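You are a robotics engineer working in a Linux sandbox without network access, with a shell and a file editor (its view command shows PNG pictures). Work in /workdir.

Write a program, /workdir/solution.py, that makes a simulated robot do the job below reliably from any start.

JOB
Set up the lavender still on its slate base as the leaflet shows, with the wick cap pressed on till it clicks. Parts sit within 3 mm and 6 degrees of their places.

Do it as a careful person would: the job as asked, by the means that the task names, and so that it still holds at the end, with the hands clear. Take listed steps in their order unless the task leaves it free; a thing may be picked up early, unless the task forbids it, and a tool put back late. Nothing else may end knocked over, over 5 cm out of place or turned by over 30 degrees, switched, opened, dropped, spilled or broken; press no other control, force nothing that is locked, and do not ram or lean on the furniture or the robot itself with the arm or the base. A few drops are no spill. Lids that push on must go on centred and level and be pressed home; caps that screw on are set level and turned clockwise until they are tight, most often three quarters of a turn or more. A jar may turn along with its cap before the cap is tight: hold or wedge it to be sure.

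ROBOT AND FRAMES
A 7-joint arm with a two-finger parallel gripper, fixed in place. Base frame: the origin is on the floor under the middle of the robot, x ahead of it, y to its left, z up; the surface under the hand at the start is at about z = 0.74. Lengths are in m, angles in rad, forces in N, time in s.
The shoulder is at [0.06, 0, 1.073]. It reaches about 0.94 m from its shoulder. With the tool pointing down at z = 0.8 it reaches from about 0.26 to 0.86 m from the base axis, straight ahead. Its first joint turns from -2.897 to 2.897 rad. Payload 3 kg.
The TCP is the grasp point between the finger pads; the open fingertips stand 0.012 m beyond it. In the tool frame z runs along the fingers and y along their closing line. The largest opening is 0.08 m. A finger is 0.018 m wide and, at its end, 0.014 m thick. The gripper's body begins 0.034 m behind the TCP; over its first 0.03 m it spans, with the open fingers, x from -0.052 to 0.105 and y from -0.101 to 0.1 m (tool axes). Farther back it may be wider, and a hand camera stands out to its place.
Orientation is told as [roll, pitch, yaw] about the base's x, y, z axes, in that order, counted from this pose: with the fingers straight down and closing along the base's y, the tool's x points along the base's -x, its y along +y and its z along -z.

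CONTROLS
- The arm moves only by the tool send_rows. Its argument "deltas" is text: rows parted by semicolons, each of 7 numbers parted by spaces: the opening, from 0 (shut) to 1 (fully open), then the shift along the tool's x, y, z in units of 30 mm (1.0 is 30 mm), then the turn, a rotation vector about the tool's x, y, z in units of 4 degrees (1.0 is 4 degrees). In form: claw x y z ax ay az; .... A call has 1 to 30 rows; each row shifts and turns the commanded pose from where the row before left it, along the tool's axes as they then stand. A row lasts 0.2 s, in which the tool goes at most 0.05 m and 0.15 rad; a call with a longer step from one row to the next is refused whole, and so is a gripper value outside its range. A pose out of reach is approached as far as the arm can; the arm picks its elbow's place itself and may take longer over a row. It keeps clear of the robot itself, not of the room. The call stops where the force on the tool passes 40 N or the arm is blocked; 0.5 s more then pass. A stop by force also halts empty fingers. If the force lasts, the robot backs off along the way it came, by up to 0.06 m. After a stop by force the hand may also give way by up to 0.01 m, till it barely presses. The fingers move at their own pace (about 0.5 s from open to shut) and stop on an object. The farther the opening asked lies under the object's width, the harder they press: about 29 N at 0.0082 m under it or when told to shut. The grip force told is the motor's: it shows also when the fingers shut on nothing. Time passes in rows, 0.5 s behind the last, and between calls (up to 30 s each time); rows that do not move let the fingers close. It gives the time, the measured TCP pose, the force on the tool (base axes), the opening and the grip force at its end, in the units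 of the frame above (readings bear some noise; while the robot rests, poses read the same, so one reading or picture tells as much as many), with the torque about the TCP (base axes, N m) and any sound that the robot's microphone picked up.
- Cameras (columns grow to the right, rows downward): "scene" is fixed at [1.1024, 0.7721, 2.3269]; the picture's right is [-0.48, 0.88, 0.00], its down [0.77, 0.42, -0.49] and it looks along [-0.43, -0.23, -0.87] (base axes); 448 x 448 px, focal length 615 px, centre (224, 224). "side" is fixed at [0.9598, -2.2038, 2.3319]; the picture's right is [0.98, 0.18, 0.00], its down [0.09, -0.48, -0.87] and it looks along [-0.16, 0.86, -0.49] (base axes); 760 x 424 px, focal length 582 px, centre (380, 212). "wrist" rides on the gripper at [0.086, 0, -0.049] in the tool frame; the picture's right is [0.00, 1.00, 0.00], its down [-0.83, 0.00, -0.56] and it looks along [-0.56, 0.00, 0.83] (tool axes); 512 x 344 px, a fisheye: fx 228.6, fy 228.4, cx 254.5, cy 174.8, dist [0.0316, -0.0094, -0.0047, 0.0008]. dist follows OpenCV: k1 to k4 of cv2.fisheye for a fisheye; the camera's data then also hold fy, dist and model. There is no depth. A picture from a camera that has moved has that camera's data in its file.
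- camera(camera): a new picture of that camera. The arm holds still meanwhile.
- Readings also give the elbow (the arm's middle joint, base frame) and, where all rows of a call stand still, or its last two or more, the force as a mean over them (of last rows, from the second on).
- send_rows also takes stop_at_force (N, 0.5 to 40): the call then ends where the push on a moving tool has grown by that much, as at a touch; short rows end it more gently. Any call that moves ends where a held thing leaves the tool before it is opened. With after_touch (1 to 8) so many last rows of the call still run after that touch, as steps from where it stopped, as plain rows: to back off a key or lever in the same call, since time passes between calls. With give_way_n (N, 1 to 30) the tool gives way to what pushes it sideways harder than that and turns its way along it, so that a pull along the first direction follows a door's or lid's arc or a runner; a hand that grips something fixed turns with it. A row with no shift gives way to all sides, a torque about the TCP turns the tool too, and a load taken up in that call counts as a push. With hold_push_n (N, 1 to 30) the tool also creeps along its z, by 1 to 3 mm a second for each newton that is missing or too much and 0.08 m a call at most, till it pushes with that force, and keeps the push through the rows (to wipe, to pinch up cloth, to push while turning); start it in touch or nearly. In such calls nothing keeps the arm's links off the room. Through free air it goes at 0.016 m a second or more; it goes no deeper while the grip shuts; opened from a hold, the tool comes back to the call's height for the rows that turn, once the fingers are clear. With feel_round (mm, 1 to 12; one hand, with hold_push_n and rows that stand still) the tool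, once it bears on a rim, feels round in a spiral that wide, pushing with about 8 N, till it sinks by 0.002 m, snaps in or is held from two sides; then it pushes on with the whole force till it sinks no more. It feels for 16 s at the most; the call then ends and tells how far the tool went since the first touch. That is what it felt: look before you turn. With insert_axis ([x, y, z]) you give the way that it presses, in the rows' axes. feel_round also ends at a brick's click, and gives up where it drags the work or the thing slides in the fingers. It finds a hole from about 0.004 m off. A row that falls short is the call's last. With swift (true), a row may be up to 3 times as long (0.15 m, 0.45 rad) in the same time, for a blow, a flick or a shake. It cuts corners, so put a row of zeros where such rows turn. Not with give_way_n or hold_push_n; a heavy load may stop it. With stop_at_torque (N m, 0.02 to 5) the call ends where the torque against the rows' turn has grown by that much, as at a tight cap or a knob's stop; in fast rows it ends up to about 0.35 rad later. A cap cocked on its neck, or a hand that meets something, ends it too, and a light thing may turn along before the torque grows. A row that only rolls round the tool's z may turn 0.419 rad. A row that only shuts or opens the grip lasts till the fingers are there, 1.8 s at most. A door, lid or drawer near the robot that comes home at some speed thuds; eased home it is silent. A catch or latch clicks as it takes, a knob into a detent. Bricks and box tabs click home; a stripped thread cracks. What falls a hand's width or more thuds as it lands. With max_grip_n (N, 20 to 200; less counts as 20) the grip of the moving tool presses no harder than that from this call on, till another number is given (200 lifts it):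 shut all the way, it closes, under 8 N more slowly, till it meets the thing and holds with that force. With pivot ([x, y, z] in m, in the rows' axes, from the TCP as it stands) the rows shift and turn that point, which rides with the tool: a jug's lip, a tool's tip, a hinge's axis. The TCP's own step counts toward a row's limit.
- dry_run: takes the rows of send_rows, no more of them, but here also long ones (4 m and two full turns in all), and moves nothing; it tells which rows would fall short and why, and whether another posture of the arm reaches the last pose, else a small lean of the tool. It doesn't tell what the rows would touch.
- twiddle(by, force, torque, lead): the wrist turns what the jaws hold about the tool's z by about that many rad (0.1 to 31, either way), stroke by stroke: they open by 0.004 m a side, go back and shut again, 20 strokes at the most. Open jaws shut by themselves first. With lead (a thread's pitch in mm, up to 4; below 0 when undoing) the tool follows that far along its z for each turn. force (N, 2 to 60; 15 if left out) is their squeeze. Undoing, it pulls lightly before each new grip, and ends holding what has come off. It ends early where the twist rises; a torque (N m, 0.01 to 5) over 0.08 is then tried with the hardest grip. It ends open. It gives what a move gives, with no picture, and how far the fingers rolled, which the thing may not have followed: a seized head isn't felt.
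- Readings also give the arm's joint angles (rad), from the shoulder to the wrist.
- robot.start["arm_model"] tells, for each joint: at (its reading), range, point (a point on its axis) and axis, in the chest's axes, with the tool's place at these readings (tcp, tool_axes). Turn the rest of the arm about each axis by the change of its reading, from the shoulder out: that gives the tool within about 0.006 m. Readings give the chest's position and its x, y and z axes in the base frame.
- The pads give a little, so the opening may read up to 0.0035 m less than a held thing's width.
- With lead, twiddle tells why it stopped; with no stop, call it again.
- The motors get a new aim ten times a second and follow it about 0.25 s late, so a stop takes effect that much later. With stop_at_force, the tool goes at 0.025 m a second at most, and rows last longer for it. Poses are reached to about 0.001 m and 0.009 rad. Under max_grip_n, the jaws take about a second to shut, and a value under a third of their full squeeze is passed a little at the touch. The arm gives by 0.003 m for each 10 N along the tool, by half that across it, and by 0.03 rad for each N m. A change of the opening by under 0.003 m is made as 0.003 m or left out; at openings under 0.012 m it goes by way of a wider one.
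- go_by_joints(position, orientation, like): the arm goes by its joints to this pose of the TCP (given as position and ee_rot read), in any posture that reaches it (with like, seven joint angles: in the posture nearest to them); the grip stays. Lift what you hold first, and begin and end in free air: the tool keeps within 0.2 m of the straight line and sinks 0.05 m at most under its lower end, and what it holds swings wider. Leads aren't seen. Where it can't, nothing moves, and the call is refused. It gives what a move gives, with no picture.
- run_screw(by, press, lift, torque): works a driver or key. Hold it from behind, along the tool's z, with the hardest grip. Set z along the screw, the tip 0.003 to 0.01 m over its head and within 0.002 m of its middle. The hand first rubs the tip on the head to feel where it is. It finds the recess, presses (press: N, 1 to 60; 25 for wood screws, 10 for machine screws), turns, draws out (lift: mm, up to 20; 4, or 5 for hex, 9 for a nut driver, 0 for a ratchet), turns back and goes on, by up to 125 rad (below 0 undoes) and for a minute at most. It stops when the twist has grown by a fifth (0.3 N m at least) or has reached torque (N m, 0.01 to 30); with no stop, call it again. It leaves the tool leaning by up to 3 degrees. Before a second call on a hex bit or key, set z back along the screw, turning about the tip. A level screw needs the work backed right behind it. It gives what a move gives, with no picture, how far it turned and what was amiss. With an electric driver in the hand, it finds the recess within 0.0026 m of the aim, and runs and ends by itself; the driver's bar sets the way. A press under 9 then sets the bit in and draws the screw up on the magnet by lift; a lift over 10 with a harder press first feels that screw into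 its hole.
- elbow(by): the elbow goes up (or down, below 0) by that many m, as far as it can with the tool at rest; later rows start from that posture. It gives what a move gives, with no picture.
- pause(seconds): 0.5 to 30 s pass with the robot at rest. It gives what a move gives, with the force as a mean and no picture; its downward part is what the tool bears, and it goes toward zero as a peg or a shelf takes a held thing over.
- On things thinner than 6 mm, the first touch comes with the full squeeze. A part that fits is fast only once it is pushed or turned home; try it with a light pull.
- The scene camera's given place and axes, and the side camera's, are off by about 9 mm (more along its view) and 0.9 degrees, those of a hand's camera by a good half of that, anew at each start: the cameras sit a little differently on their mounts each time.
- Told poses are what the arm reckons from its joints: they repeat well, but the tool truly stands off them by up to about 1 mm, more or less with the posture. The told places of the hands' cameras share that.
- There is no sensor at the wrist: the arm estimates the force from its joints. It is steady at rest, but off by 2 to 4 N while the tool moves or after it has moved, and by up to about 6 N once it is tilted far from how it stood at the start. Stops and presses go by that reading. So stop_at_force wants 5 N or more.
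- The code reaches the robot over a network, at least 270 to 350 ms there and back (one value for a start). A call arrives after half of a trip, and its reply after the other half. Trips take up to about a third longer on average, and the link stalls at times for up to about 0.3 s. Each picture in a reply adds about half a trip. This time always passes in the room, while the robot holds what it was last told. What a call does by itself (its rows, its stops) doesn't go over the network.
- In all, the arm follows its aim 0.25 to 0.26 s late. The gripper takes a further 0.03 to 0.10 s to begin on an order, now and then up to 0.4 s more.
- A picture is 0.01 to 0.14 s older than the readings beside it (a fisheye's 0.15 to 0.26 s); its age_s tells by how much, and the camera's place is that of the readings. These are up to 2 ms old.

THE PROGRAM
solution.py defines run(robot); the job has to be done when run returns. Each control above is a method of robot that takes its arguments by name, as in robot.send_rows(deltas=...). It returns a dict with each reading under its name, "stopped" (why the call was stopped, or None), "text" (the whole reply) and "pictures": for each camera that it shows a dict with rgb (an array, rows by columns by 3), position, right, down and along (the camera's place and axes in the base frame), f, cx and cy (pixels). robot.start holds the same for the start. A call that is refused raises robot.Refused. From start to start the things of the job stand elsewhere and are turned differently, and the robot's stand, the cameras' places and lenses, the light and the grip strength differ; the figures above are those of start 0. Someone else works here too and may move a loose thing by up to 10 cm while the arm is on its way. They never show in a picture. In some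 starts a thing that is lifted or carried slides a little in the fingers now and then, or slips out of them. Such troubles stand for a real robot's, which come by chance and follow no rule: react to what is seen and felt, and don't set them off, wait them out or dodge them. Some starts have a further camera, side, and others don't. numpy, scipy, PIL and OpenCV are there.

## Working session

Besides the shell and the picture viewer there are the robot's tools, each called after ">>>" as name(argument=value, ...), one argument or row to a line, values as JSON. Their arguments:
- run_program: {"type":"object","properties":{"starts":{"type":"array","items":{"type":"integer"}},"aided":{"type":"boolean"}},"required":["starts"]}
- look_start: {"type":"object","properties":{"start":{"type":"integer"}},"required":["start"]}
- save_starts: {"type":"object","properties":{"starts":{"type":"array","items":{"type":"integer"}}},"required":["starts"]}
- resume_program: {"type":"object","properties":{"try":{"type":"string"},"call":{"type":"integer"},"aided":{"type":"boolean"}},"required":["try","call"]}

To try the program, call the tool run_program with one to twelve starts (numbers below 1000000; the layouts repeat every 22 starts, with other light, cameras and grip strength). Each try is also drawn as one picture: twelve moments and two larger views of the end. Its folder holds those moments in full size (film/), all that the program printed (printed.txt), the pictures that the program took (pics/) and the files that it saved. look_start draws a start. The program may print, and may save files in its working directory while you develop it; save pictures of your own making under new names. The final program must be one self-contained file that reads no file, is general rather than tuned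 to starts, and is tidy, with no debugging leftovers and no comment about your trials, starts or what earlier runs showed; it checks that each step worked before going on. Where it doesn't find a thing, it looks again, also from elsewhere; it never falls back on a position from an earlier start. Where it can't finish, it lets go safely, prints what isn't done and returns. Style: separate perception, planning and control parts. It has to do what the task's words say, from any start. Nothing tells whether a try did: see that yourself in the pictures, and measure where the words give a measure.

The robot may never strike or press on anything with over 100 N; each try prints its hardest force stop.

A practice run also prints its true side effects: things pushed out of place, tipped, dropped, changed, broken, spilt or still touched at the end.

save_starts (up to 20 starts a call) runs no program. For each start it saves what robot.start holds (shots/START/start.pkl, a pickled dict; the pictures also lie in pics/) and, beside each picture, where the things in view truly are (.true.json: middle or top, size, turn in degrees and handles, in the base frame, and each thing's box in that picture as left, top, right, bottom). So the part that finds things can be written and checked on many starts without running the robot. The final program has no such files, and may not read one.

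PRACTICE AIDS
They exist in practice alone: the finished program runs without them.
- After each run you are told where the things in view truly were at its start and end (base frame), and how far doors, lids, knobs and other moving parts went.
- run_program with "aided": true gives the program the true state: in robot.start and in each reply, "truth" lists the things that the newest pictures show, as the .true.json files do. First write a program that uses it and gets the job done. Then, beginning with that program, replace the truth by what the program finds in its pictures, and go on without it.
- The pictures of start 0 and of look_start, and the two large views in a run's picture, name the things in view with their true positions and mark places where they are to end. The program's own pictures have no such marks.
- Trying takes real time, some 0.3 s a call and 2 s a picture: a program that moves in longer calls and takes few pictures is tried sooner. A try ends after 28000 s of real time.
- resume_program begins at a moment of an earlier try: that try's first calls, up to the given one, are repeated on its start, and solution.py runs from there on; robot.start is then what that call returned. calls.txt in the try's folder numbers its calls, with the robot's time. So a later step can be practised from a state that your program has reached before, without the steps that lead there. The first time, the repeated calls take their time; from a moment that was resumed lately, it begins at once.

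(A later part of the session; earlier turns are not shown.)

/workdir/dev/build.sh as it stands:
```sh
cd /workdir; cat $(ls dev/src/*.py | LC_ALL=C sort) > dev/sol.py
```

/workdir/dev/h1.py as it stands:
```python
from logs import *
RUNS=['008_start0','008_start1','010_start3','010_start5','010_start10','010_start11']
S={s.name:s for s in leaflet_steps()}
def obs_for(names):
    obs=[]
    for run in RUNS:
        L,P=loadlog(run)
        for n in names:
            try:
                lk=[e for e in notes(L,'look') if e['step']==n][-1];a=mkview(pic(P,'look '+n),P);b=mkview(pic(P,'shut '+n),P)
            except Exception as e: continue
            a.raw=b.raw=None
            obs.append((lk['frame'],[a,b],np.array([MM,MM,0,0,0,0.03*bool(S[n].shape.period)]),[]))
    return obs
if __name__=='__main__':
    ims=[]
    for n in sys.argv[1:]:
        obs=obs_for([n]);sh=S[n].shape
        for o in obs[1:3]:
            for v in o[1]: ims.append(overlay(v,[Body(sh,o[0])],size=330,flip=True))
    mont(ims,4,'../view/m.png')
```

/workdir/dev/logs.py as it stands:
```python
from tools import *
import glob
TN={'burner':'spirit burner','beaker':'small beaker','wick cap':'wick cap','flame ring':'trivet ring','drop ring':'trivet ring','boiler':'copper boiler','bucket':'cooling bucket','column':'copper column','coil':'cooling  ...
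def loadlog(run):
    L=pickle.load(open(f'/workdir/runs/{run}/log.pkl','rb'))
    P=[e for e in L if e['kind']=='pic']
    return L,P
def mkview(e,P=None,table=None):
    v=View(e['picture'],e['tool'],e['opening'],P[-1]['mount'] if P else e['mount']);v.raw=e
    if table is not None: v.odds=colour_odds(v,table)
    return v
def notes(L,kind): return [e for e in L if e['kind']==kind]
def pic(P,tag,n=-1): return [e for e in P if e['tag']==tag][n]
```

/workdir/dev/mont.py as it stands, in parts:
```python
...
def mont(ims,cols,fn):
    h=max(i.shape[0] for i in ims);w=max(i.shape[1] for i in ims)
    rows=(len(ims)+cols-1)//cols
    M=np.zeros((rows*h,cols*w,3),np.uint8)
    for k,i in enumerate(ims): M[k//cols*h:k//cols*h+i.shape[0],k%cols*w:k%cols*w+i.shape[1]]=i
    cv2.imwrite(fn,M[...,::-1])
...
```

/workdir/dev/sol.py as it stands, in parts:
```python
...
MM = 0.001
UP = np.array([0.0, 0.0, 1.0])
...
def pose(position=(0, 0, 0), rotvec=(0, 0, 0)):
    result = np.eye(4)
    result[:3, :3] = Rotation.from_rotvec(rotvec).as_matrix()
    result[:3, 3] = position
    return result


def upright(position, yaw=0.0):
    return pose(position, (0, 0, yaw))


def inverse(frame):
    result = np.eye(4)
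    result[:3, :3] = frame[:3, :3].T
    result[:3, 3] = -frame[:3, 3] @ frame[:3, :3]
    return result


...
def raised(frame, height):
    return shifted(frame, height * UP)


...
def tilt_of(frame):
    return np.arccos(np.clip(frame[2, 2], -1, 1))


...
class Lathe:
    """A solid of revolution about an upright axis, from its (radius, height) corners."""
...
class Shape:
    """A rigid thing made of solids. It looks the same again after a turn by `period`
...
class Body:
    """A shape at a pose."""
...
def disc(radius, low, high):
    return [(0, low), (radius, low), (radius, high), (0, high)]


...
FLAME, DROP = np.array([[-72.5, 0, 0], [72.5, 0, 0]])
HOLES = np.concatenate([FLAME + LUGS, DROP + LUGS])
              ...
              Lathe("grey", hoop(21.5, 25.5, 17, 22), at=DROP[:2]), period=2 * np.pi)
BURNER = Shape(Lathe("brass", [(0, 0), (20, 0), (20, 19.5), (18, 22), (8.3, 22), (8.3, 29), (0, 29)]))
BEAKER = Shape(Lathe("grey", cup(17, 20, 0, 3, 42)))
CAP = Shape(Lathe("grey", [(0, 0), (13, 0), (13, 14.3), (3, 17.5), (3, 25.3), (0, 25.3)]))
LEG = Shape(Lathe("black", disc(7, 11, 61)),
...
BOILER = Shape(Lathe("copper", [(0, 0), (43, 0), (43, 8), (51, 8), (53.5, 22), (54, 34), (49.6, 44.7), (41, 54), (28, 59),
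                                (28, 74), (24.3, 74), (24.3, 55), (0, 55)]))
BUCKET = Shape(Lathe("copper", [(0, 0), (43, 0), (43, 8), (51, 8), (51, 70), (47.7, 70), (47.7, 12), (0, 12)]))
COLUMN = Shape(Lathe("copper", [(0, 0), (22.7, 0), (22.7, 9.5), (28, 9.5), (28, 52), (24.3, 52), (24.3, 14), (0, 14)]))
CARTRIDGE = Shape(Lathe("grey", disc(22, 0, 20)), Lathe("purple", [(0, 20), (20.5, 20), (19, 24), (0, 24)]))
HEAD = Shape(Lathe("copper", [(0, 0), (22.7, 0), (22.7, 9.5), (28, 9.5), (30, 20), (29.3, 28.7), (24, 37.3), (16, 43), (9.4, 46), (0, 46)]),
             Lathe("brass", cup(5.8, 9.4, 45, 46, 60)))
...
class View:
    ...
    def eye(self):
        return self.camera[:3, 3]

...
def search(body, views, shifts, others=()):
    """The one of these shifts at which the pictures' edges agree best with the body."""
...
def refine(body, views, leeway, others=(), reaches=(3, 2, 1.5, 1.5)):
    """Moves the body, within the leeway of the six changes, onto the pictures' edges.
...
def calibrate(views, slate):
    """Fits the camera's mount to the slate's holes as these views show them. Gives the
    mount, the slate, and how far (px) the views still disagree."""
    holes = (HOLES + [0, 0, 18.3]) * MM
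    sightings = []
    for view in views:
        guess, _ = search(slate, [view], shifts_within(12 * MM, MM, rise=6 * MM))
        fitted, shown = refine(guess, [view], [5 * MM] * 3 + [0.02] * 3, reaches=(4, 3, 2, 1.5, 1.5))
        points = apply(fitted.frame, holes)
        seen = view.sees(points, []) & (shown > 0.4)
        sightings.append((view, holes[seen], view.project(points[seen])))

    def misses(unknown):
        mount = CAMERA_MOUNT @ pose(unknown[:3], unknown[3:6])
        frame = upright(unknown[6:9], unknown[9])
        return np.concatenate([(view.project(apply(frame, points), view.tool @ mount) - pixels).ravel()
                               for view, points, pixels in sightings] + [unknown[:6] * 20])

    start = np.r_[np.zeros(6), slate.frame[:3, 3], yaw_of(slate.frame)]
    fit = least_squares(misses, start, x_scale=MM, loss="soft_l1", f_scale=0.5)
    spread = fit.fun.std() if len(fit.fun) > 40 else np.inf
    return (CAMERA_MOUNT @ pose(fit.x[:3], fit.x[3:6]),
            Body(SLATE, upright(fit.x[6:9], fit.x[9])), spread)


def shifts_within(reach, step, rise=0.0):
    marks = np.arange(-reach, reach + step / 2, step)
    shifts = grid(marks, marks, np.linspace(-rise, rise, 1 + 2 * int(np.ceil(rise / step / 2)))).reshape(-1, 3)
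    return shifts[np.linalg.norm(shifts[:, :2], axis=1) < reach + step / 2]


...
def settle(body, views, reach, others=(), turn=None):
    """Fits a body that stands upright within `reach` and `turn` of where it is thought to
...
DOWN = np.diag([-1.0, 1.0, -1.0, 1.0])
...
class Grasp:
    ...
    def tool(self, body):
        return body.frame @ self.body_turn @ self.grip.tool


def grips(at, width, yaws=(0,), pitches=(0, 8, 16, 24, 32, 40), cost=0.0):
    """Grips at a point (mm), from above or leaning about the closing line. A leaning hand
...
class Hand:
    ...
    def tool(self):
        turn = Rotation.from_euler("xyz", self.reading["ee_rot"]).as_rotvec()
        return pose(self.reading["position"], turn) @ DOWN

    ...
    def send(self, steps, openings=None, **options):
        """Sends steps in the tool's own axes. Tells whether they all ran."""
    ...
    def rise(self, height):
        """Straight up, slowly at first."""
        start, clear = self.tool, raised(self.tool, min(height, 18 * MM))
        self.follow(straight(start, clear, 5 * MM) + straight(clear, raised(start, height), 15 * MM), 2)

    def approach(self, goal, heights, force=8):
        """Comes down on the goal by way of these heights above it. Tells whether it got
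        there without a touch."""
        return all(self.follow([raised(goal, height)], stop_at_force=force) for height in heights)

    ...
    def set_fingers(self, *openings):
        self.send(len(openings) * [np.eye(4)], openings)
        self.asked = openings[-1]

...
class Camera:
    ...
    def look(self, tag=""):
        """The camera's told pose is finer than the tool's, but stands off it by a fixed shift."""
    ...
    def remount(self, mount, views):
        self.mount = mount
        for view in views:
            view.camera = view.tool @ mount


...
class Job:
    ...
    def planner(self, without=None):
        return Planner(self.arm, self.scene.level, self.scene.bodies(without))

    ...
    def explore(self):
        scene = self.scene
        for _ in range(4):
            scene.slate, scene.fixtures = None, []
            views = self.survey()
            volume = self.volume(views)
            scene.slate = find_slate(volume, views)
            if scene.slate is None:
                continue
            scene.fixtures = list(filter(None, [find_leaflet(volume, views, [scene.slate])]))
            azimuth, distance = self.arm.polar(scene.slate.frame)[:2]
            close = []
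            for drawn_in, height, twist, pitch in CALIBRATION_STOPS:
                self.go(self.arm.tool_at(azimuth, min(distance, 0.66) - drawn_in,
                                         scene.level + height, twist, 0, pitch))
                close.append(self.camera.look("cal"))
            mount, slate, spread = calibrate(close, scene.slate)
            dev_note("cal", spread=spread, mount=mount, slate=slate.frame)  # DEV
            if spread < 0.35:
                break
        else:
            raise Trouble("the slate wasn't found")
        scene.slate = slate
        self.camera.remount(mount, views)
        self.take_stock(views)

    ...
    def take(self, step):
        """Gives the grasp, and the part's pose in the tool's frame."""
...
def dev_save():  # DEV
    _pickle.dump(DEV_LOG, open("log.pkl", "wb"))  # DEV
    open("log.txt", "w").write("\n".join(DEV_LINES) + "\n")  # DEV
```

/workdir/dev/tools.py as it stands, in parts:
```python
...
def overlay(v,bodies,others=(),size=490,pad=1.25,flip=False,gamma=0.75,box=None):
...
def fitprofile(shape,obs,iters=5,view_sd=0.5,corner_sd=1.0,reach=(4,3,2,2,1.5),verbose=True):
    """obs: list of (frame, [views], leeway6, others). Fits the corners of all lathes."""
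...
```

View /workdir/view/m.png

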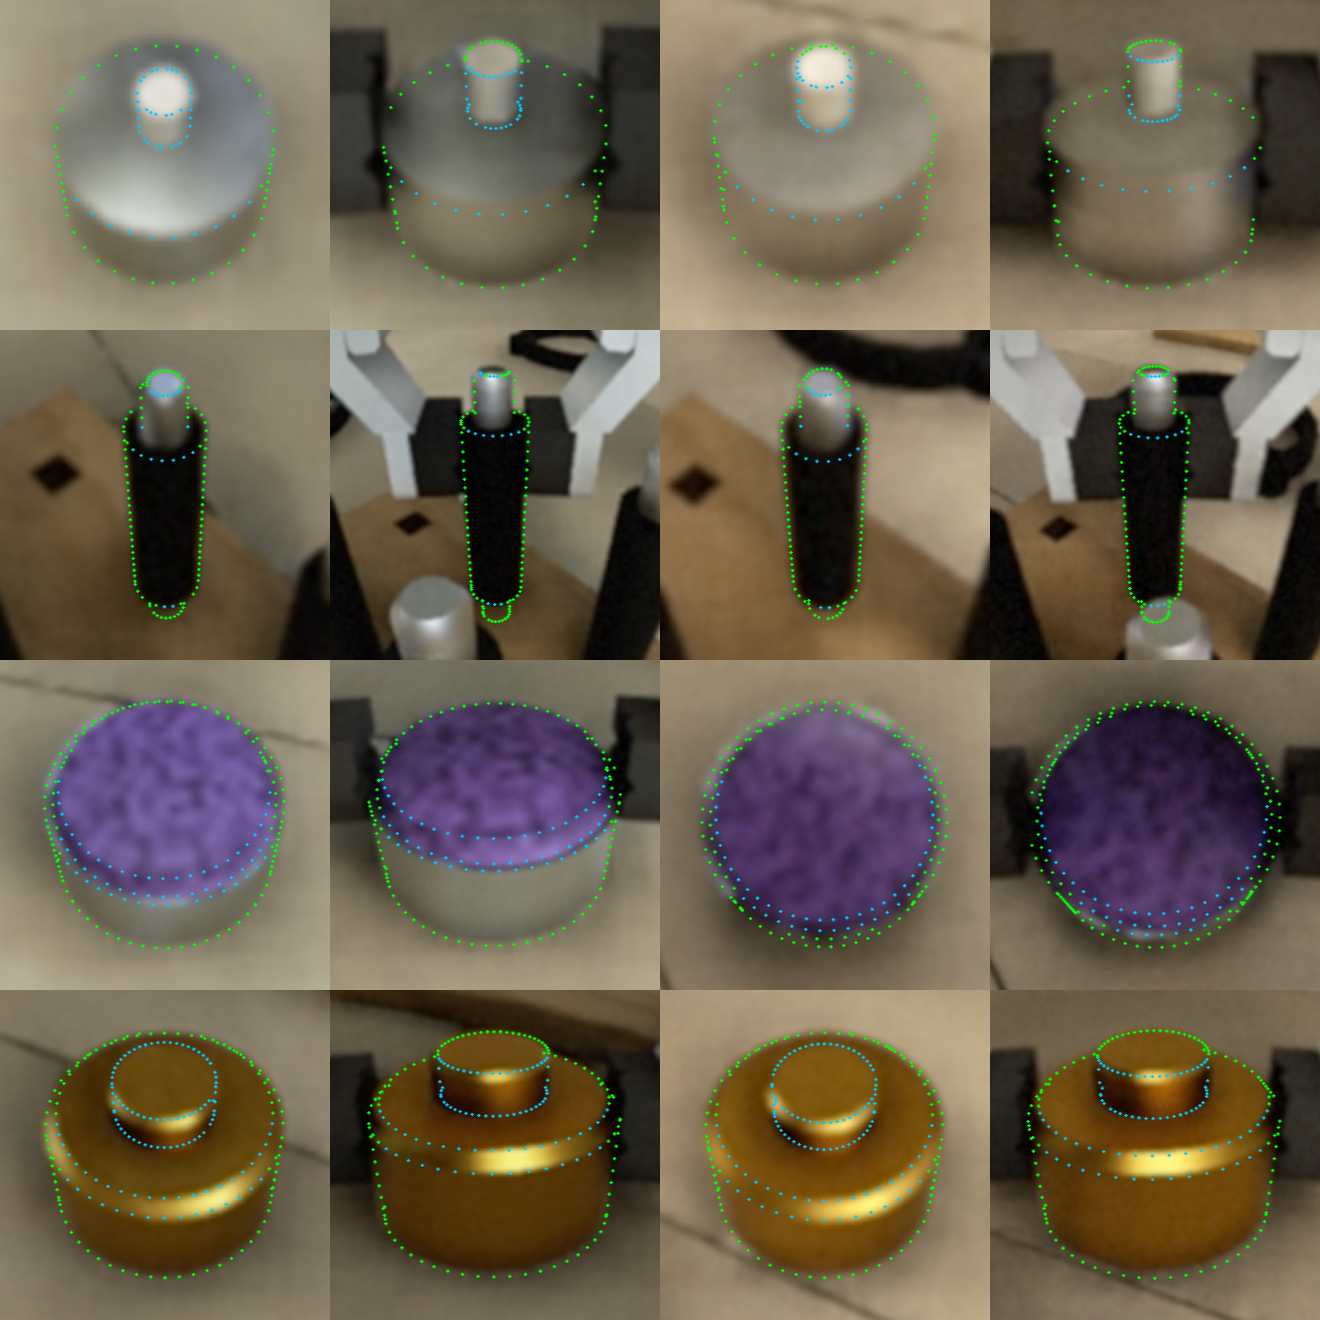

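```bash
cd /workdir/dev; cat > h2.py <<'EOF'
from h1 import *
T={'wick cap':Shape(Lathe("grey", [(0, 0), (13, 0), (13, 16), (3, 17.5), (3, 25.3), (0, 25.3)])),
'leg 2':Shape(Lathe("black", disc(7, 11, 61.5)),Lathe("grey", [(0, 0), (4, 0), (4, 70), (2.8, 72), (0, 72)])),
'burner':BURNER,'cartridge':Shape(Lathe("grey", disc(22, 0, 21)), Lathe("purple", [(0, 21), (20.5, 21), (19, 25), (0, 25)])),'beaker':BEAKER,'column':COLUMN,'head':HEAD,'boiler':BOILER,'bucket':BUCKET}
for n,sh in T.items():
    print(n);fitprofile(sh,obs_for([n]),iters=4,view_sd=0.3,reach=(3,2,2,1.5))
EOF
time python3 h2.py; python3 - <<'EOF'
import sys;sys.path.insert(0,'/workdir/dev')
from logs import *
L,P=loadlog('010_start5')
seen={}
for e in P[:20]:
    for t in e['truth'] or []:
        if t['tilt']==0: seen.setdefault(t['name'],t)
for n,t in seen.items(): print(n,{k:v for k,v in t.items() if k in('size','foot_top_z')})
EOF
```

```text
wick cap
   grey (0.0?,0.0?) (13.0,0.4) (13.0,16.6) (2.9,18.5) (3.0,25.6) (0.0?,25.3?)
leg 2
   black (0.0?,11.0?) (6.8,11.2) (6.9,61.4) (0.0?,61.5?)
   grey (0.0?,0.0?) (4.2,0.8) (4.1,70.1?) (2.6,72.6) (0.0?,72.0?)
burner
   brass (0.0?,0.0?) (19.9,1.3) (20.0,20.0) (18.1,22.4) (9.1,22.3) (8.0,29.4) (0.0?,29.0?)
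cartridge
   grey (0.0?,0.0?) (21.8,1.1) (22.0,20.9) (0.0?,21.0?)
   purple (0.0?,21.0?) (20.7,20.7) (18.9,24.8) (0.0?,25.0?)
beaker
   grey (0.0?,0.0?) (20.0,2.0) (20.1,42.6) (16.8,42.5) (17.6,3.6?) (0.0?,3.0?)
column
   copper (0.0?,0.0?) (22.3,0.6?) (22.7?,9.5?) (27.8,9.5) (28.0,52.9) (24.3,51.7) (24.7,14.5?) (0.0?,14.0?)
head
   copper (0.0?,0.0?) (22.9,0.0?) (22.7?,9.5?) (28.0,9.5) (30.1,20.4?) (29.7,28.3?) (24.0?,37.5?) (16.0?,43.0?) (9.4?,46.0?) (0.0?,46.0?)
   brass (0.0?,45.0?) (9.2,45.8) (9.5,60.3) (5.3,58.9) (5.7?,45.9?) (0.0?,46.0?)
boiler
   copper (0.0?,0.0?) (43.0?,0.0?) (43.0?,8.0?) (51.7,7.6?) (53.3,21.9?) (54.1,34.3?) (49.6,44.5?) (42.0,55.3) (27.9,59.0) (27.8,74.8) (24.2,73.9) (24.4,55.2) (0.0?,55.0?)
bucket
   copper (0.0?,0.0?) (43.0?,0.0?) (43.0?,8.0?) (50.8,7.7) (51.0,70.5) (47.8,70.5) (47.3,11.8) (0.0?,12.0?)
slate base {'size': [0.3, 0.14, 0.022], 'foot_top_z': [0.74, 0.762]}
iron leg {'size': [0.014, 0.014, 0.072], 'foot_top_z': [0.749, 0.821]}
trivet ring {'size': [0.103, 0.109, 0.014], 'foot_top_z': [0.74, 0.754]}
spirit burner {'size': [0.04, 0.04, 0.029], 'foot_top_z': [0.74, 0.769]}
small beaker {'size': [0.04, 0.04, 0.042], 'foot_top_z': [0.74, 0.782]}
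copper boiler {'size': [0.108, 0.108, 0.074], 'foot_top_z': [0.74, 0.814]}
copper column {'size': [0.056, 0.056, 0.052], 'foot_top_z': [0.74, 0.792]}
lavender cartridge {'size': [0.044, 0.044, 0.026], 'foot_top_z': [0.74, 0.766]}
onion head {'size': [0.06, 0.06, 0.06], 'foot_top_z': [0.74, 0.8]}
cooling bucket {'size': [0.102, 0.102, 0.07], 'foot_top_z': [0.74, 0.81]}
real	0m7.106s
user	0m9.350s
sys	0m0.542s
```

```bash
cd /workdir/dev; for r in 008_start0 008_start1 010_start3 010_start10 010_start11 010_start12; do echo == $r; grep -A14 "^entry step=wick" ../runs/$r/log.txt | grep "^   c" | cut -c1-260 | sed 's/insert_axis.*}//' | head -6; done
```

```text
== 008_start0
   c88 t199.6 n6 {'stop_at_force': 6} p[0.3947, 0.4962, 0.8028] F[-1.4, -1.4, -0.6] w0.025 g29.2 stopped in row 4: the force on the tool changed by as much as was asked; the commanded pose now lies on the row's line, as far along as the tool got
   c89 t203.5 n15 {'hold_push_n': 26} p[0.394, 0.497, 0.7917] F[-6.6, -10.8, 26.4] w0.025 g28.6 mean force: [-5.44, -8.73, 21.56] | heard: snap
   c90 t205.8 n1  p[0.3945, 0.4971, 0.7917] F[-0.7, -3.6, 0.9] w0.036 g0.0 mean force: [-0.73, -3.57, 1.13]
   c91 t208.4 n9  p[0.3942, 0.4959, 0.8405] F[-0.3, -1.3, 0.3] w0.036 g0.0 mean force: [-0.25, -1.3, 0.49]
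   c93 t211.6 n1  p[0.3942, 0.4959, 0.8405] F[-0.2, -1.5, 0.2] w0.028 g0.0 mean force: [-0.2, -1.33, 0.22]
   c94 t217.3 n24  p[0.0957, 0.5631, 0.8657] F[-1.1, -0.3, 0.5] w0.028 g0.0 mean force: [-1.15, -0.47, 0.82]
== 008_start1
   c89 t195.2 n6 {'stop_at_force': 6} p[0.4121, 0.4441, 0.8049] F[-0.6, 1.7, -0.4] w0.025 g35.6 stopped in row 4: the force on the tool changed by as much as was asked; the commanded pose now lies on the row's line, as far along as the tool got
   c90 t199.0 n15 {'hold_push_n': 26} p[0.4112, 0.4423, 0.7971] F[-1.4, 1.7, 26.8] w0.025 g35.8 mean force: [-1.33, 1.62, 22.64] | heard: snap
   c91 t200.8 n1  p[0.4111, 0.4423, 0.797] F[-0.5, 0.0, -0.4] w0.0359 g0.1 mean force: [-0.36, 0.09, 0.04]
   c92 t203.4 n9  p[0.4096, 0.4386, 0.8447] F[-0.4, 2.2, -0.6] w0.0359 g0.1 mean force: [-0.65, 2.06, -0.39]
   c94 t206.1 n1  p[0.4095, 0.4386, 0.8446] F[-0.4, 2.3, -0.5] w0.0281 g0.1 mean force: [-0.43, 2.29, -0.56]
   c95 t210.4 n17  p[0.0454, 0.5728, 0.8664] F[-0.7, 2.2, 0.0] w0.0281 g0.1 mean force: [-0.86, 2.11, 0.1]
== 010_start3
   c88 t205.3 n6 {'stop_at_force': 6} p[0.3809, 0.515, 0.7969] F[-3.2, -1.6, 0.2] w0.0249 g24.0 stopped in row 5: the force on the tool changed by as much as was asked; the commanded pose now lies on the row's line, as far along as the tool got
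   c89 t207.2 n4 {'hold_push_n': 12, ' p[0.381, 0.5158, 0.7964] F[-4.5, -4.0, 11.3] w0.0249 g24.1 mean force: [-4.94, -4.01, 10.52]
   c90 t209.1 n4 {'hold_push_n': 18, ' p[0.3813, 0.516, 0.7962] F[-5.7, -4.2, 17.1] w0.0249 g23.8 mean force: [-5.52, -5.0, 16.31]
   c91 t211.2 n4 {'hold_push_n': 24, ' p[0.3812, 0.5159, 0.7952] F[-7.4, -9.5, 24.9] w0.0249 g24.1 mean force: [-7.46, -8.32, 23.2] | heard: snap
   c92 t213.6 n1  p[0.3812, 0.5161, 0.7952] F[-1.5, -1.0, 0.5] w0.0359 g0.0 mean force: [-1.68, -1.03, 0.75]
   c93 t216.4 n9  p[0.3806, 0.5157, 0.8431] F[-2.6, -1.9, -1.2] w0.0359 g0.0 mean force: [-2.72, -1.53, -1.22]
== 010_start10
   c88 t227.5 n6 {'stop_at_force': 6} p[0.6338, 0.5925, 0.7992] F[-1.7, -0.2, 2.5] w0.0252 g29.5 stopped in row 5: the force on the tool changed by as much as was asked; the commanded pose now lies on the row's line, as far along as the tool got
   c89 t229.4 n4 {'hold_push_n': 12, ' p[0.6347, 0.5932, 0.7988] F[-4.1, -2.0, 10.8] w0.0252 g29.5 mean force: [-3.19, -1.49, 8.19]
   c90 t231.2 n4 {'hold_push_n': 18, ' p[0.6355, 0.5939, 0.7974] F[-6.1, -3.7, 16.9] w0.0252 g29.6 mean force: [-5.79, -3.5, 14.9]
   c91 t233.0 n4 {'hold_push_n': 24, ' p[0.6357, 0.5942, 0.7937] F[-0.7, -0.1, -0.2] w0.0252 g29.2 mean force: [-7.43, -6.87, 19.86] | heard: snap | stops so far: 1, the hardest at 
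   c92 t234.8 n1  p[0.6356, 0.5943, 0.7936] F[0.1, -0.1, -0.8] w0.0362 g0.0 mean force: [-0.2, -0.38, -0.24] | stops so far: 1, the hardest at 40 N
   c93 t238.6 n9  p[0.6361, 0.5945, 0.8528] F[1.4, 0.0, -0.5] w0.0362 g0.0 mean force: [0.63, -0.1, -0.15] | stops so far: 1, the hardest at 40 N
== 010_start11
   c88 t239.8 n6 {'stop_at_force': 6} p[0.4338, 0.564, 0.7977] F[-1.1, 0.4, 1.3] w0.0249 g36.9 stopped in row 5: the force on the tool changed by as much as was asked; the commanded pose now lies on the row's line, as far along as the tool got
   c89 t241.6 n4 {'hold_push_n': 12, ' p[0.435, 0.5653, 0.7976] F[-3.5, -1.7, 11.4] w0.0249 g36.6 mean force: [-3.38, -1.83, 9.86]
   c90 t243.4 n4 {'hold_push_n': 18, ' p[0.4353, 0.5656, 0.7974] F[-5.4, -4.6, 17.2] w0.0249 g36.8 mean force: [-5.09, -4.14, 16.74]
   c91 t245.3 n4 {'hold_push_n': 24, ' p[0.4353, 0.5656, 0.7964] F[-7.4, -7.5, 23.3] w0.0252 g37.4 mean force: [-7.11, -7.05, 22.28] | heard: snap
   c92 t247.8 n1  p[0.4352, 0.5654, 0.7965] F[-1.0, 0.6, 0.1] w0.036 g0.0 mean force: [-1.15, 0.47, 0.26]
   c93 t250.7 n9  p[0.4342, 0.5648, 0.844] F[-0.7, 0.6, 0.2] w0.036 g0.1 mean force: [-0.89, -0.18, 0.43]
== 010_start12
   c121 t368.2 n5 {'stop_at_force': 6} p[0.3847, 0.5089, 0.8018] F[-0.2, -0.1, 0.9] w0.0251 g27.2 stopped in row 3: the force on the tool changed by as much as was asked; the commanded pose now lies on the row's line, as far along as the tool got
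   c122 t370.0 n4 {'hold_push_n': 12, ' p[0.3849, 0.5087, 0.7967] F[0.0, 0.3, 1.0] w0.0251 g27.5 mean force: [-1.43, -2.18, 6.92]
   c123 t371.9 n4 {'hold_push_n': 18, ' p[0.3852, 0.5092, 0.7962] F[-2.3, -2.4, 17.8] w0.0251 g28.2 mean force: [-2.01, -2.34, 15.64]
   c124 t373.7 n4 {'hold_push_n': 24, ' p[0.3853, 0.5091, 0.7952] F[-3.8, -4.8, 22.5] w0.0251 g28.1 mean force: [-3.6, -4.54, 22.22] | heard: snap
   c125 t375.5 n1  p[0.3857, 0.5095, 0.7944] F[-0.5, -1.5, 0.6] w0.0361 g0.0 mean force: [-0.59, -1.27, 0.69]
   c126 t378.3 n9  p[0.3847, 0.5088, 0.8454] F[0.2, 0.3, -0.5] w0.0361 g0.0 mean force: [0.02, 0.25, -0.61]
```

```bash
cd /workdir/dev; cat > h3.py <<'EOF'
from logs import *
ims=[]
for run in ['008_start0','008_start1','010_start3','010_start5','010_start11','010_start12']:
    L,P=loadlog(run)
    try: e=pic(P,'done cartridge')
    except Exception: continue
    v=mkview(e,P);d=[q for q in notes(L,'done') if q['step']=='cartridge'][0];sl=d['slate']
    col,s1=refine(Body(COLUMN,sl@pose((FLAME+139*UP)*MM)),[v],[2*MM,2*MM,0,0,0,0])
    g,_=search(Body(CARTRIDGE,raised(col.frame,14*MM)),[v],shifts_within(3*MM,0.5*MM),[col])
    ca,s2=refine(g,[v],[1*MM,1*MM,0,0,0,0],[col])
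    tr={t['name']:t['centre'] for t in e['truth']}
    print(run,'tilt',np.degrees(tilt_of(v.tool@DOWN)).round(),'col',(inverse(sl)@col.frame)[:2,3]*1e3-FLAME[:2],'cart-col in tool axes',(v.tool[:3,:3].T@(ca.frame-col.frame)[:3,3]*[1,1,0]*1e3 if 0 else v.tool[:3,:3].T@((ca.frame-col.frame)[:3,3]*[1,1,0])*1e3),round(s1,2),round(s2,2),tr.get('copper column'),tr.get('lavender cartridge'))
    ims.append(overlay(v,[ca],[col],size=330,flip=True,pad=1.6))
mont(ims,3,'../view/m.png')
EOF
python3 h3.py
```

```text
Traceback (most recent call last):
  File "/workdir/dev/h3.py", line 7, in <module>
    v=mkview(e,P);d=[q for q in notes(L,'done') if q['step']=='cartridge'][0];sl=d['slate']
                                                                                 ~^^^^^^^^^
KeyError: 'slate'
```

View /workdir/view/m.png

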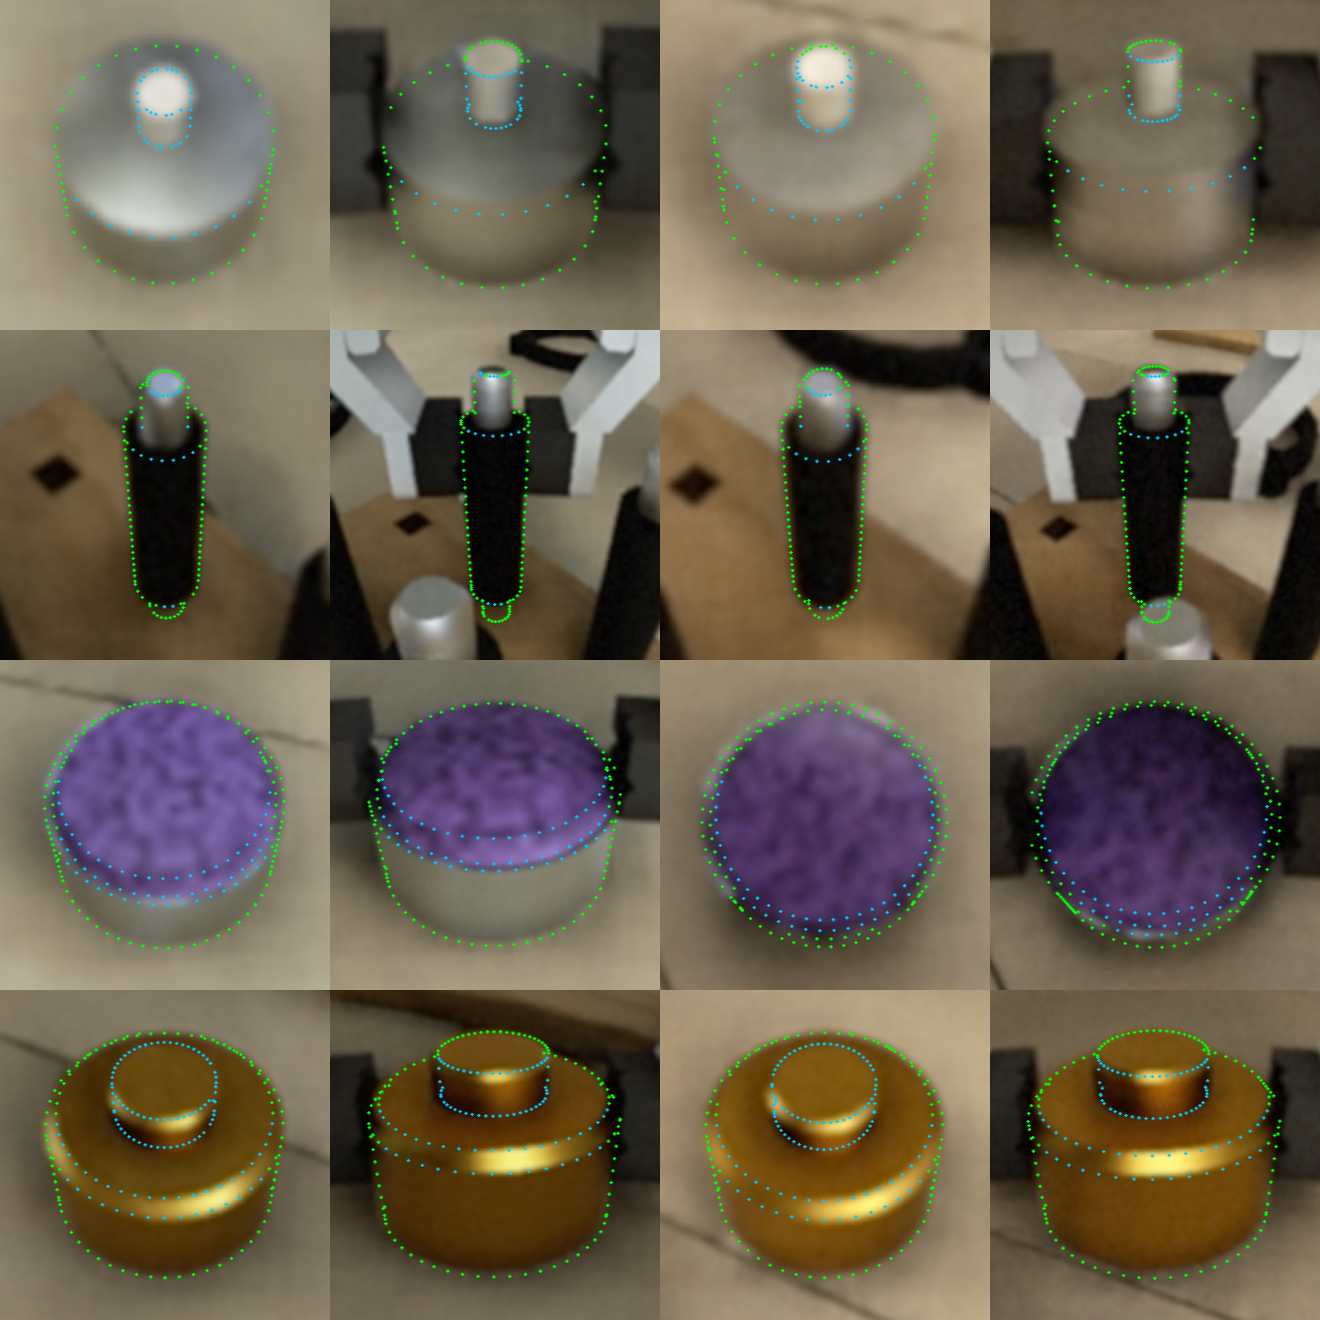

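```bash
cd /workdir/dev; sed -i "s/d=\[q for q in notes(L,'done') if q\['step'\]=='cartridge'\]\[0\]/d=[q for q in notes(L,'hover') if q['step']=='cartridge'][0]/" h3.py; python3 h3.py && python3 -c "
import cv2;im=cv2.imread('/workdir/view/m.png');print(im.shape)"; for r in 010_start5 010_start11 008_start0; do grep -A5 "^entry step=cartr" ../runs/$r/log.txt | cut -c1-200; done
```

```text
008_start0 tilt 1.0 col [-0.22 -0.28] cart-col in tool axes [-2.   -1.92 -0.02] 0.79 0.68 [0.394, 0.496, 0.905] [0.397, 0.497, 0.906]
008_start1 tilt 8.0 col [0.14 0.41] cart-col in tool axes [-0.04 -0.29 -0.  ] 0.61 0.77 [0.412, 0.443, 0.905] [0.412, 0.442, 0.906]
010_start3 tilt 40.0 col [0.02 0.31] cart-col in tool axes [2.51 0.23 2.11] 0.28 0.27 [0.645, 0.482, 0.768] [0.705, 0.786, 0.022]
010_start5 tilt 40.0 col [ 0.7  -0.94] cart-col in tool axes [1.82 2.1  1.51] 0.85 0.57 [0.482, 0.588, 0.905] [0.481, 0.591, 0.906]
010_start11 tilt 40.0 col [0.28 0.03] cart-col in tool axes [-0.89 -1.07 -0.75] 0.75 0.56 [0.435, 0.565, 0.905] [0.434, 0.564, 0.906]
010_start12 tilt 40.0 col [ 0.14 -0.01] cart-col in tool axes [0.73 2.85 0.62] 0.23 0.33 [0.358, 1.792, 0.027] [-0.898, 0.788, 0.022]
(660, 990, 3)
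entry step=cartridge free=True miss=[-0.1, 0.9, 40.9]
   c346 t789.8 n5 {'stop_at_force': 6} p[0.482, 0.5901, 0.948] F[-0.7, -1.1, 3.4] w0.0423 g43.1 
sunk step=cartridge touched=False proud=-0.000291
   c347 t791.1 n1  p[0.4819, 0.5901, 0.948] F[-0.7, -1.2, 3.7] w0.0543 g0.0 mean force: [-0.66, -1.13, 3.61]
   c348 t794.0 n9  p[0.4824, 0.5902, 1.0074] F[0.2, -2.2, 0.4] w0.0543 g0.1 mean force: [0.05, -2.2, 0.66]
   pic 80 done cartridge
entry step=cartridge free=True miss=[-0.0, 0.2, 39.8]
   c419 t983.8 n5 {'stop_at_force': 6} p[0.4342, 0.5634, 0.9492] F[-0.7, 0.5, 0.6] w0.0418 g37.3 
sunk step=cartridge touched=False proud=-2.537e-05
   c420 t985.2 n1  p[0.4344, 0.5634, 0.9496] F[-1.0, 1.1, -0.3] w0.0539 g0.1 mean force: [-0.88, 1.1, 0.09]
   c421 t988.1 n9  p[0.4341, 0.5633, 1.0093] F[-0.5, 1.4, -0.7] w0.0539 g0.0 mean force: [-0.74, 0.92, -0.43]
   pic 110 done cartridge
entry step=cartridge free=True miss=[-0.2, 0.6, 40.6]
   c341 t691.1 n5 {'stop_at_force': 6} p[0.3937, 0.4977, 0.9479] F[-0.6, -1.2, 1.2] w0.0426 g28.7 
sunk step=cartridge touched=False proud=0.0002584
   c342 t692.5 n1  p[0.3936, 0.4977, 0.948] F[-0.7, -1.1, 1.3] w0.0536 g0.1 mean force: [-0.43, -1.19, 1.48]
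   c343 t695.1 n9  p[0.3938, 0.4975, 1.0073] F[-1.7, -2.9, 0.7] w0.0536 g0.0 mean force: [-1.49, -2.62, 0.48]
   pic 80 done cartridge
```

```bash
cd /workdir/dev; python3 - <<'EOF'
import re
s=open('src/b2_parts.py').read()
s=s.replace("(8.3, 22), (8.3, 29)","(8.8, 22), (8, 29)").replace("(13, 14.3), (3, 17.5)","(13, 16.2), (3, 18)")
s=s.replace('disc(22, 0, 20)), Lathe("purple", [(0, 20), (20.5, 20), (19, 24), (0, 24)])','disc(22, 0, 20.4)), Lathe("purple", [(0, 20), (20.7, 20), (19, 24.4), (0, 24.4)])')
open('src/b2_parts.py','w').write(s)
s=open('src/c2_cal.py').read()
s=s.replace('''    holes = (HOLES + [0, 0, 18.3]) * MM
''','''    holes = (HOLES + [0, 0, 18.3]) * MM
''')
open('src/c2_cal.py','w').write(s)
s=open('src/f1_job.py').read()
s=s.replace('''            mount, slate, spread = calibrate(close, scene.slate)
''','''            slate = scene.slate
            for _ in range(3):
                mount, slate, spread = calibrate(close, slate)
                self.camera.remount(mount, close)
''')
open('src/f1_job.py','w').write(s)
EOF
sh build.sh; cat > x1.py <<'EOF'

def run(robot):
    job = Job(robot); hand, scene = job.hand, job.scene
    try:
        job.explore()
        step = [s for s in job.steps if s.name == "cartridge"][0]
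        home = None
        for rep in range(3):
          for method in ("A26", "B26", "D26", "S26", "A23", "B23", "A29", "G26"):
            step.grips = grips((0, 0, int(method[1:])), 44, pitches=(0,))
            body = [b for b in scene.loose if b.shape is CARTRIDGE][0]
            home = body.frame if home is None else home
            job.plan_grasp = lambda step: job.planner([b for b in scene.loose if b.shape is CARTRIDGE][0]).grasp([b for b in scene.loose if b.shape is CARTRIDGE][0], raised(home, 0.026), step.grips)
            hand.send([np.eye(4)], max_grip_n=20 if method[0] == "G" else 200)
            grasp, load = job.take(step)
            goal = hand.tool.copy(); goal[:3, 3] += (raised(home, 0.026) - hand.tool @ load.frame)[:3, 3]
            hand.approach(goal, [0.008, 0])
            hand.send(2 * [np.eye(4)])
            v = job.camera.look("held")
            a, sa = refine(Body(CARTRIDGE, v.tool @ load.frame), [v], [MM, MM, 0.1 * MM, 0, 0, 0])
            w = hand.width
            if method[0] in "AG": hand.set_fingers(0.054)
            if method[0] == "B": hand.set_fingers(w + 3.2 * MM, w + 3.2 * MM, 0.054)
            if method[0] == "S": hand.set_fingers(w + 5 * MM, w + 5 * MM, 0.054)
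            if method[0] == "D": hand.set_fingers(0.08)
            v = job.camera.look("dropped")
            b, sb = settle(Body(CARTRIDGE, upright(a.frame[:3, 3] * [1, 1, 0] + home[2, 3] * UP)), [v], 10 * MM)
            print(method, np.round(v.tool[:3, :3].T @ (b.frame - a.frame)[:3, 3] * 1000, 1)[:2], round(w * 1000, 1), round(sb, 2), hand.reading.get("heard") or "")
            scene.loose.append(b)
            hand.rise(0.06)
    except Trouble as t:
        print(t)
    finally:
        dev_save()
EOF
cat sol.py x1.py > ../solution.py
```

```text
(no output)
```

>>> run_program(
  starts=[0,5],
  aided=true,
)

```text
start 0: the program ran to its end; ended at 784 s after 466 calls; force stops 0; side effects: none; picture: runs/011_start0/film.png
truly, at the start (base frame, m): slate base middle [0.445, 0.445, 0.751], turned -45.0 degrees; iron leg middle [0.066, 0.529, 0.785], turned -40.0 degrees; iron leg middle [0.097, 0.503, 0.785], turned -40.0 degrees; iron leg middle [0.128, 0.478, 0.785], turned -40.0 degrees; iron leg middle [0.094, 0.563, 0.785], turned -40.0 degrees; iron leg middle [0.125, 0.537, 0.785], turned -40.0 degrees; iron leg middle [0.156, 0.512, 0.785], turned -40.0 degrees; trivet ring middle [0.57, 0.557, 0.747], turned -56.0 degrees; trivet ring middle [0.167, 0.676, 0.747], turned -53.0 degrees; spirit burner middle [0.347, 0.274, 0.755], turned -140.0 degrees; small beaker middle [0.275, 0.413, 0.761], turned -58.0 degrees; copper boiler middle [0.595, 0.241, 0.777], turned -44.0 degrees; copper column middle [0.443, 0.265, 0.766], turned -130.0 degrees; lavender cartridge middle [0.382, 0.338, 0.753], turned -99.0 degrees; onion head middle [0.773, 0.174, 0.77], turned -69.0 degrees; cooling bucket middle [0.562, 0.043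, 0.775], turned 105.0 degrees
truly, at the end (base frame, m): slate base middle [0.445, 0.445, 0.751], turned -45.0 degrees; iron leg middle [0.066, 0.529, 0.785], turned -40.0 degrees; iron leg middle [0.097, 0.503, 0.785], turned -40.0 degrees; iron leg middle [0.128, 0.478, 0.785], turned -40.0 degrees; iron leg middle [0.094, 0.563, 0.785], turned -40.0 degrees; iron leg middle [0.125, 0.537, 0.785], turned -40.0 degrees; iron leg middle [0.156, 0.512, 0.785], turned -40.0 degrees; trivet ring middle [0.57, 0.557, 0.747], turned -56.0 degrees; trivet ring middle [0.167, 0.676, 0.747], turned -53.0 degrees; spirit burner middle [0.347, 0.274, 0.755], turned -140.0 degrees; small beaker middle [0.275, 0.413, 0.761], turned -58.0 degrees; copper boiler middle [0.595, 0.241, 0.777], turned -44.0 degrees; copper column middle [0.443, 0.265, 0.766], turned -130.0 degrees; lavender cartridge middle [0.383, 0.338, 0.753], turned -95.0 degrees; onion head middle [0.773, 0.174, 0.77], turned -69.0 degrees; cooling bucket middle [0.562, 0.043, 0.775], turned 105.0 degrees
A26 [7.  3.8] 42.2 0.18 
B26 [ 9.7 -4.2] 42.4 0.31 
D26 [-0.   5.9] 42.2 0.66 
S26 [-5.9  5.5] 42.2 0.55 
A23 [-0.2  0.2] 42.7 0.62 
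B23 [0.2 0.6] 42.7 0.56 
A29 [0.4 1.7] 42.2 0.59 
G26 [ 0.5 -3.6] 42.6 0.6 
A26 [ 0.7 -1.4] 42.4 0.62 
B26 [ 0.5 -1.1] 42.2 0.59 
D26 [0.3 0.7] 42.2 0.65 
S26 [ 1.7 -0.1] 42.2 0.64 
A23 [ 0.1 -1.1] 42.7 0.59 
B23 [0.5 0.7] 42.7 0.59 
A29 [1. 8.] 42.2 0.59 
G26 [-0.2 -0.1] 42.6 0.7 
A26 [0.5 0.8] 42.2 0.63 
B26 [ 0.  -1.6] 42.2 0.61 
D26 [ 0.4 -1.6] 42.2 0.67 
S26 [0.2 0.1] 42.4 0.59 
A23 [0.6 3.4] 42.6 0.57 
B23 [ 4.7 -1.5] 42.6 0.6 
A29 [-0.2 -0.1] 42.2 0.56 
G26 [-0.3 -0. ] 42.6 0.59

start 5: the program ran to its end; ended at 317 s after 167 calls; force stops 0; side effects: still lavender is still touched; picture: runs/011_start5/film.png
truly, at the start (base frame, m): slate base middle [0.527, 0.532, 0.751], turned -51.0 degrees; iron leg middle [0.168, 0.579, 0.785], turned -31.0 degrees; iron leg middle [0.203, 0.559, 0.785], turned -31.0 degrees; iron leg middle [0.237, 0.538, 0.785], turned -31.0 degrees; iron leg middle [0.191, 0.617, 0.785], turned -31.0 degrees; iron leg middle [0.225, 0.596, 0.785], turned -31.0 degrees; iron leg middle [0.26, 0.576, 0.785], turned -31.0 degrees; trivet ring middle [0.301, 0.706, 0.747], turned -53.0 degrees; trivet ring middle [0.164, 0.84, 0.747], turned 114.0 degrees; spirit burner middle [0.372, 0.5, 0.755], turned -166.0 degrees; small beaker middle [0.592, 0.673, 0.761], turned 62.0 degrees; copper boiler middle [0.768, 0.427, 0.777], turned -109.0 degrees; copper column middle [0.457, 0.404, 0.766], turned -124.0 degrees; lavender cartridge middle [0.497, 0.297, 0.753], turned 46.0 degrees; onion head middle [0.647, 0.326, 0.77], turned 37.0 degrees; cooling bucket middle [0.69, 0.111, 0.775], turned 145.0 degrees
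truly, at the end (base frame, m): slate base middle [0.527, 0.532, 0.751], turned -51.0 degrees; iron leg middle [0.168, 0.579, 0.785], turned -31.0 degrees; iron leg middle [0.203, 0.559, 0.785], turned -31.0 degrees; iron leg middle [0.237, 0.538, 0.785], turned -31.0 degrees; iron leg middle [0.191, 0.617, 0.785], turned -31.0 degrees; iron leg middle [0.225, 0.596, 0.785], turned -31.0 degrees; iron leg middle [0.26, 0.576, 0.785], turned -31.0 degrees; trivet ring middle [0.301, 0.706, 0.747], turned -53.0 degrees; trivet ring middle [0.164, 0.84, 0.747], turned 114.0 degrees; spirit burner middle [0.372, 0.5, 0.755], turned -166.0 degrees; small beaker middle [0.592, 0.673, 0.761], turned 62.0 degrees; copper boiler middle [0.768, 0.427, 0.777], turned -109.0 degrees; copper column middle [0.457, 0.404, 0.766], turned -124.0 degrees; lavender cartridge middle [0.523, 0.306, 0.753], turned 55.0 degrees; onion head middle [0.647, 0.326, 0.77], turned 37.0 degrees; cooling bucket middle [0.69, 0.111, 0.775], turned 145.0 degrees
A26 [5.2 9. ] 41.9 0.37 
B26 [0.5 1. ] 41.9 0.7 
D26 [-1.3 -2.7] 41.9 0.78 
S26 [-0.5 -8.5] 42.1 0.75 
A23 [ 1.9 -2.4] 42.6 0.75 
B23 [-0.  -0.1] 42.6 0.68 
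A29 [ -2.2 -10.2] 41.9 0.21 
the hand met something over the cartridge
```

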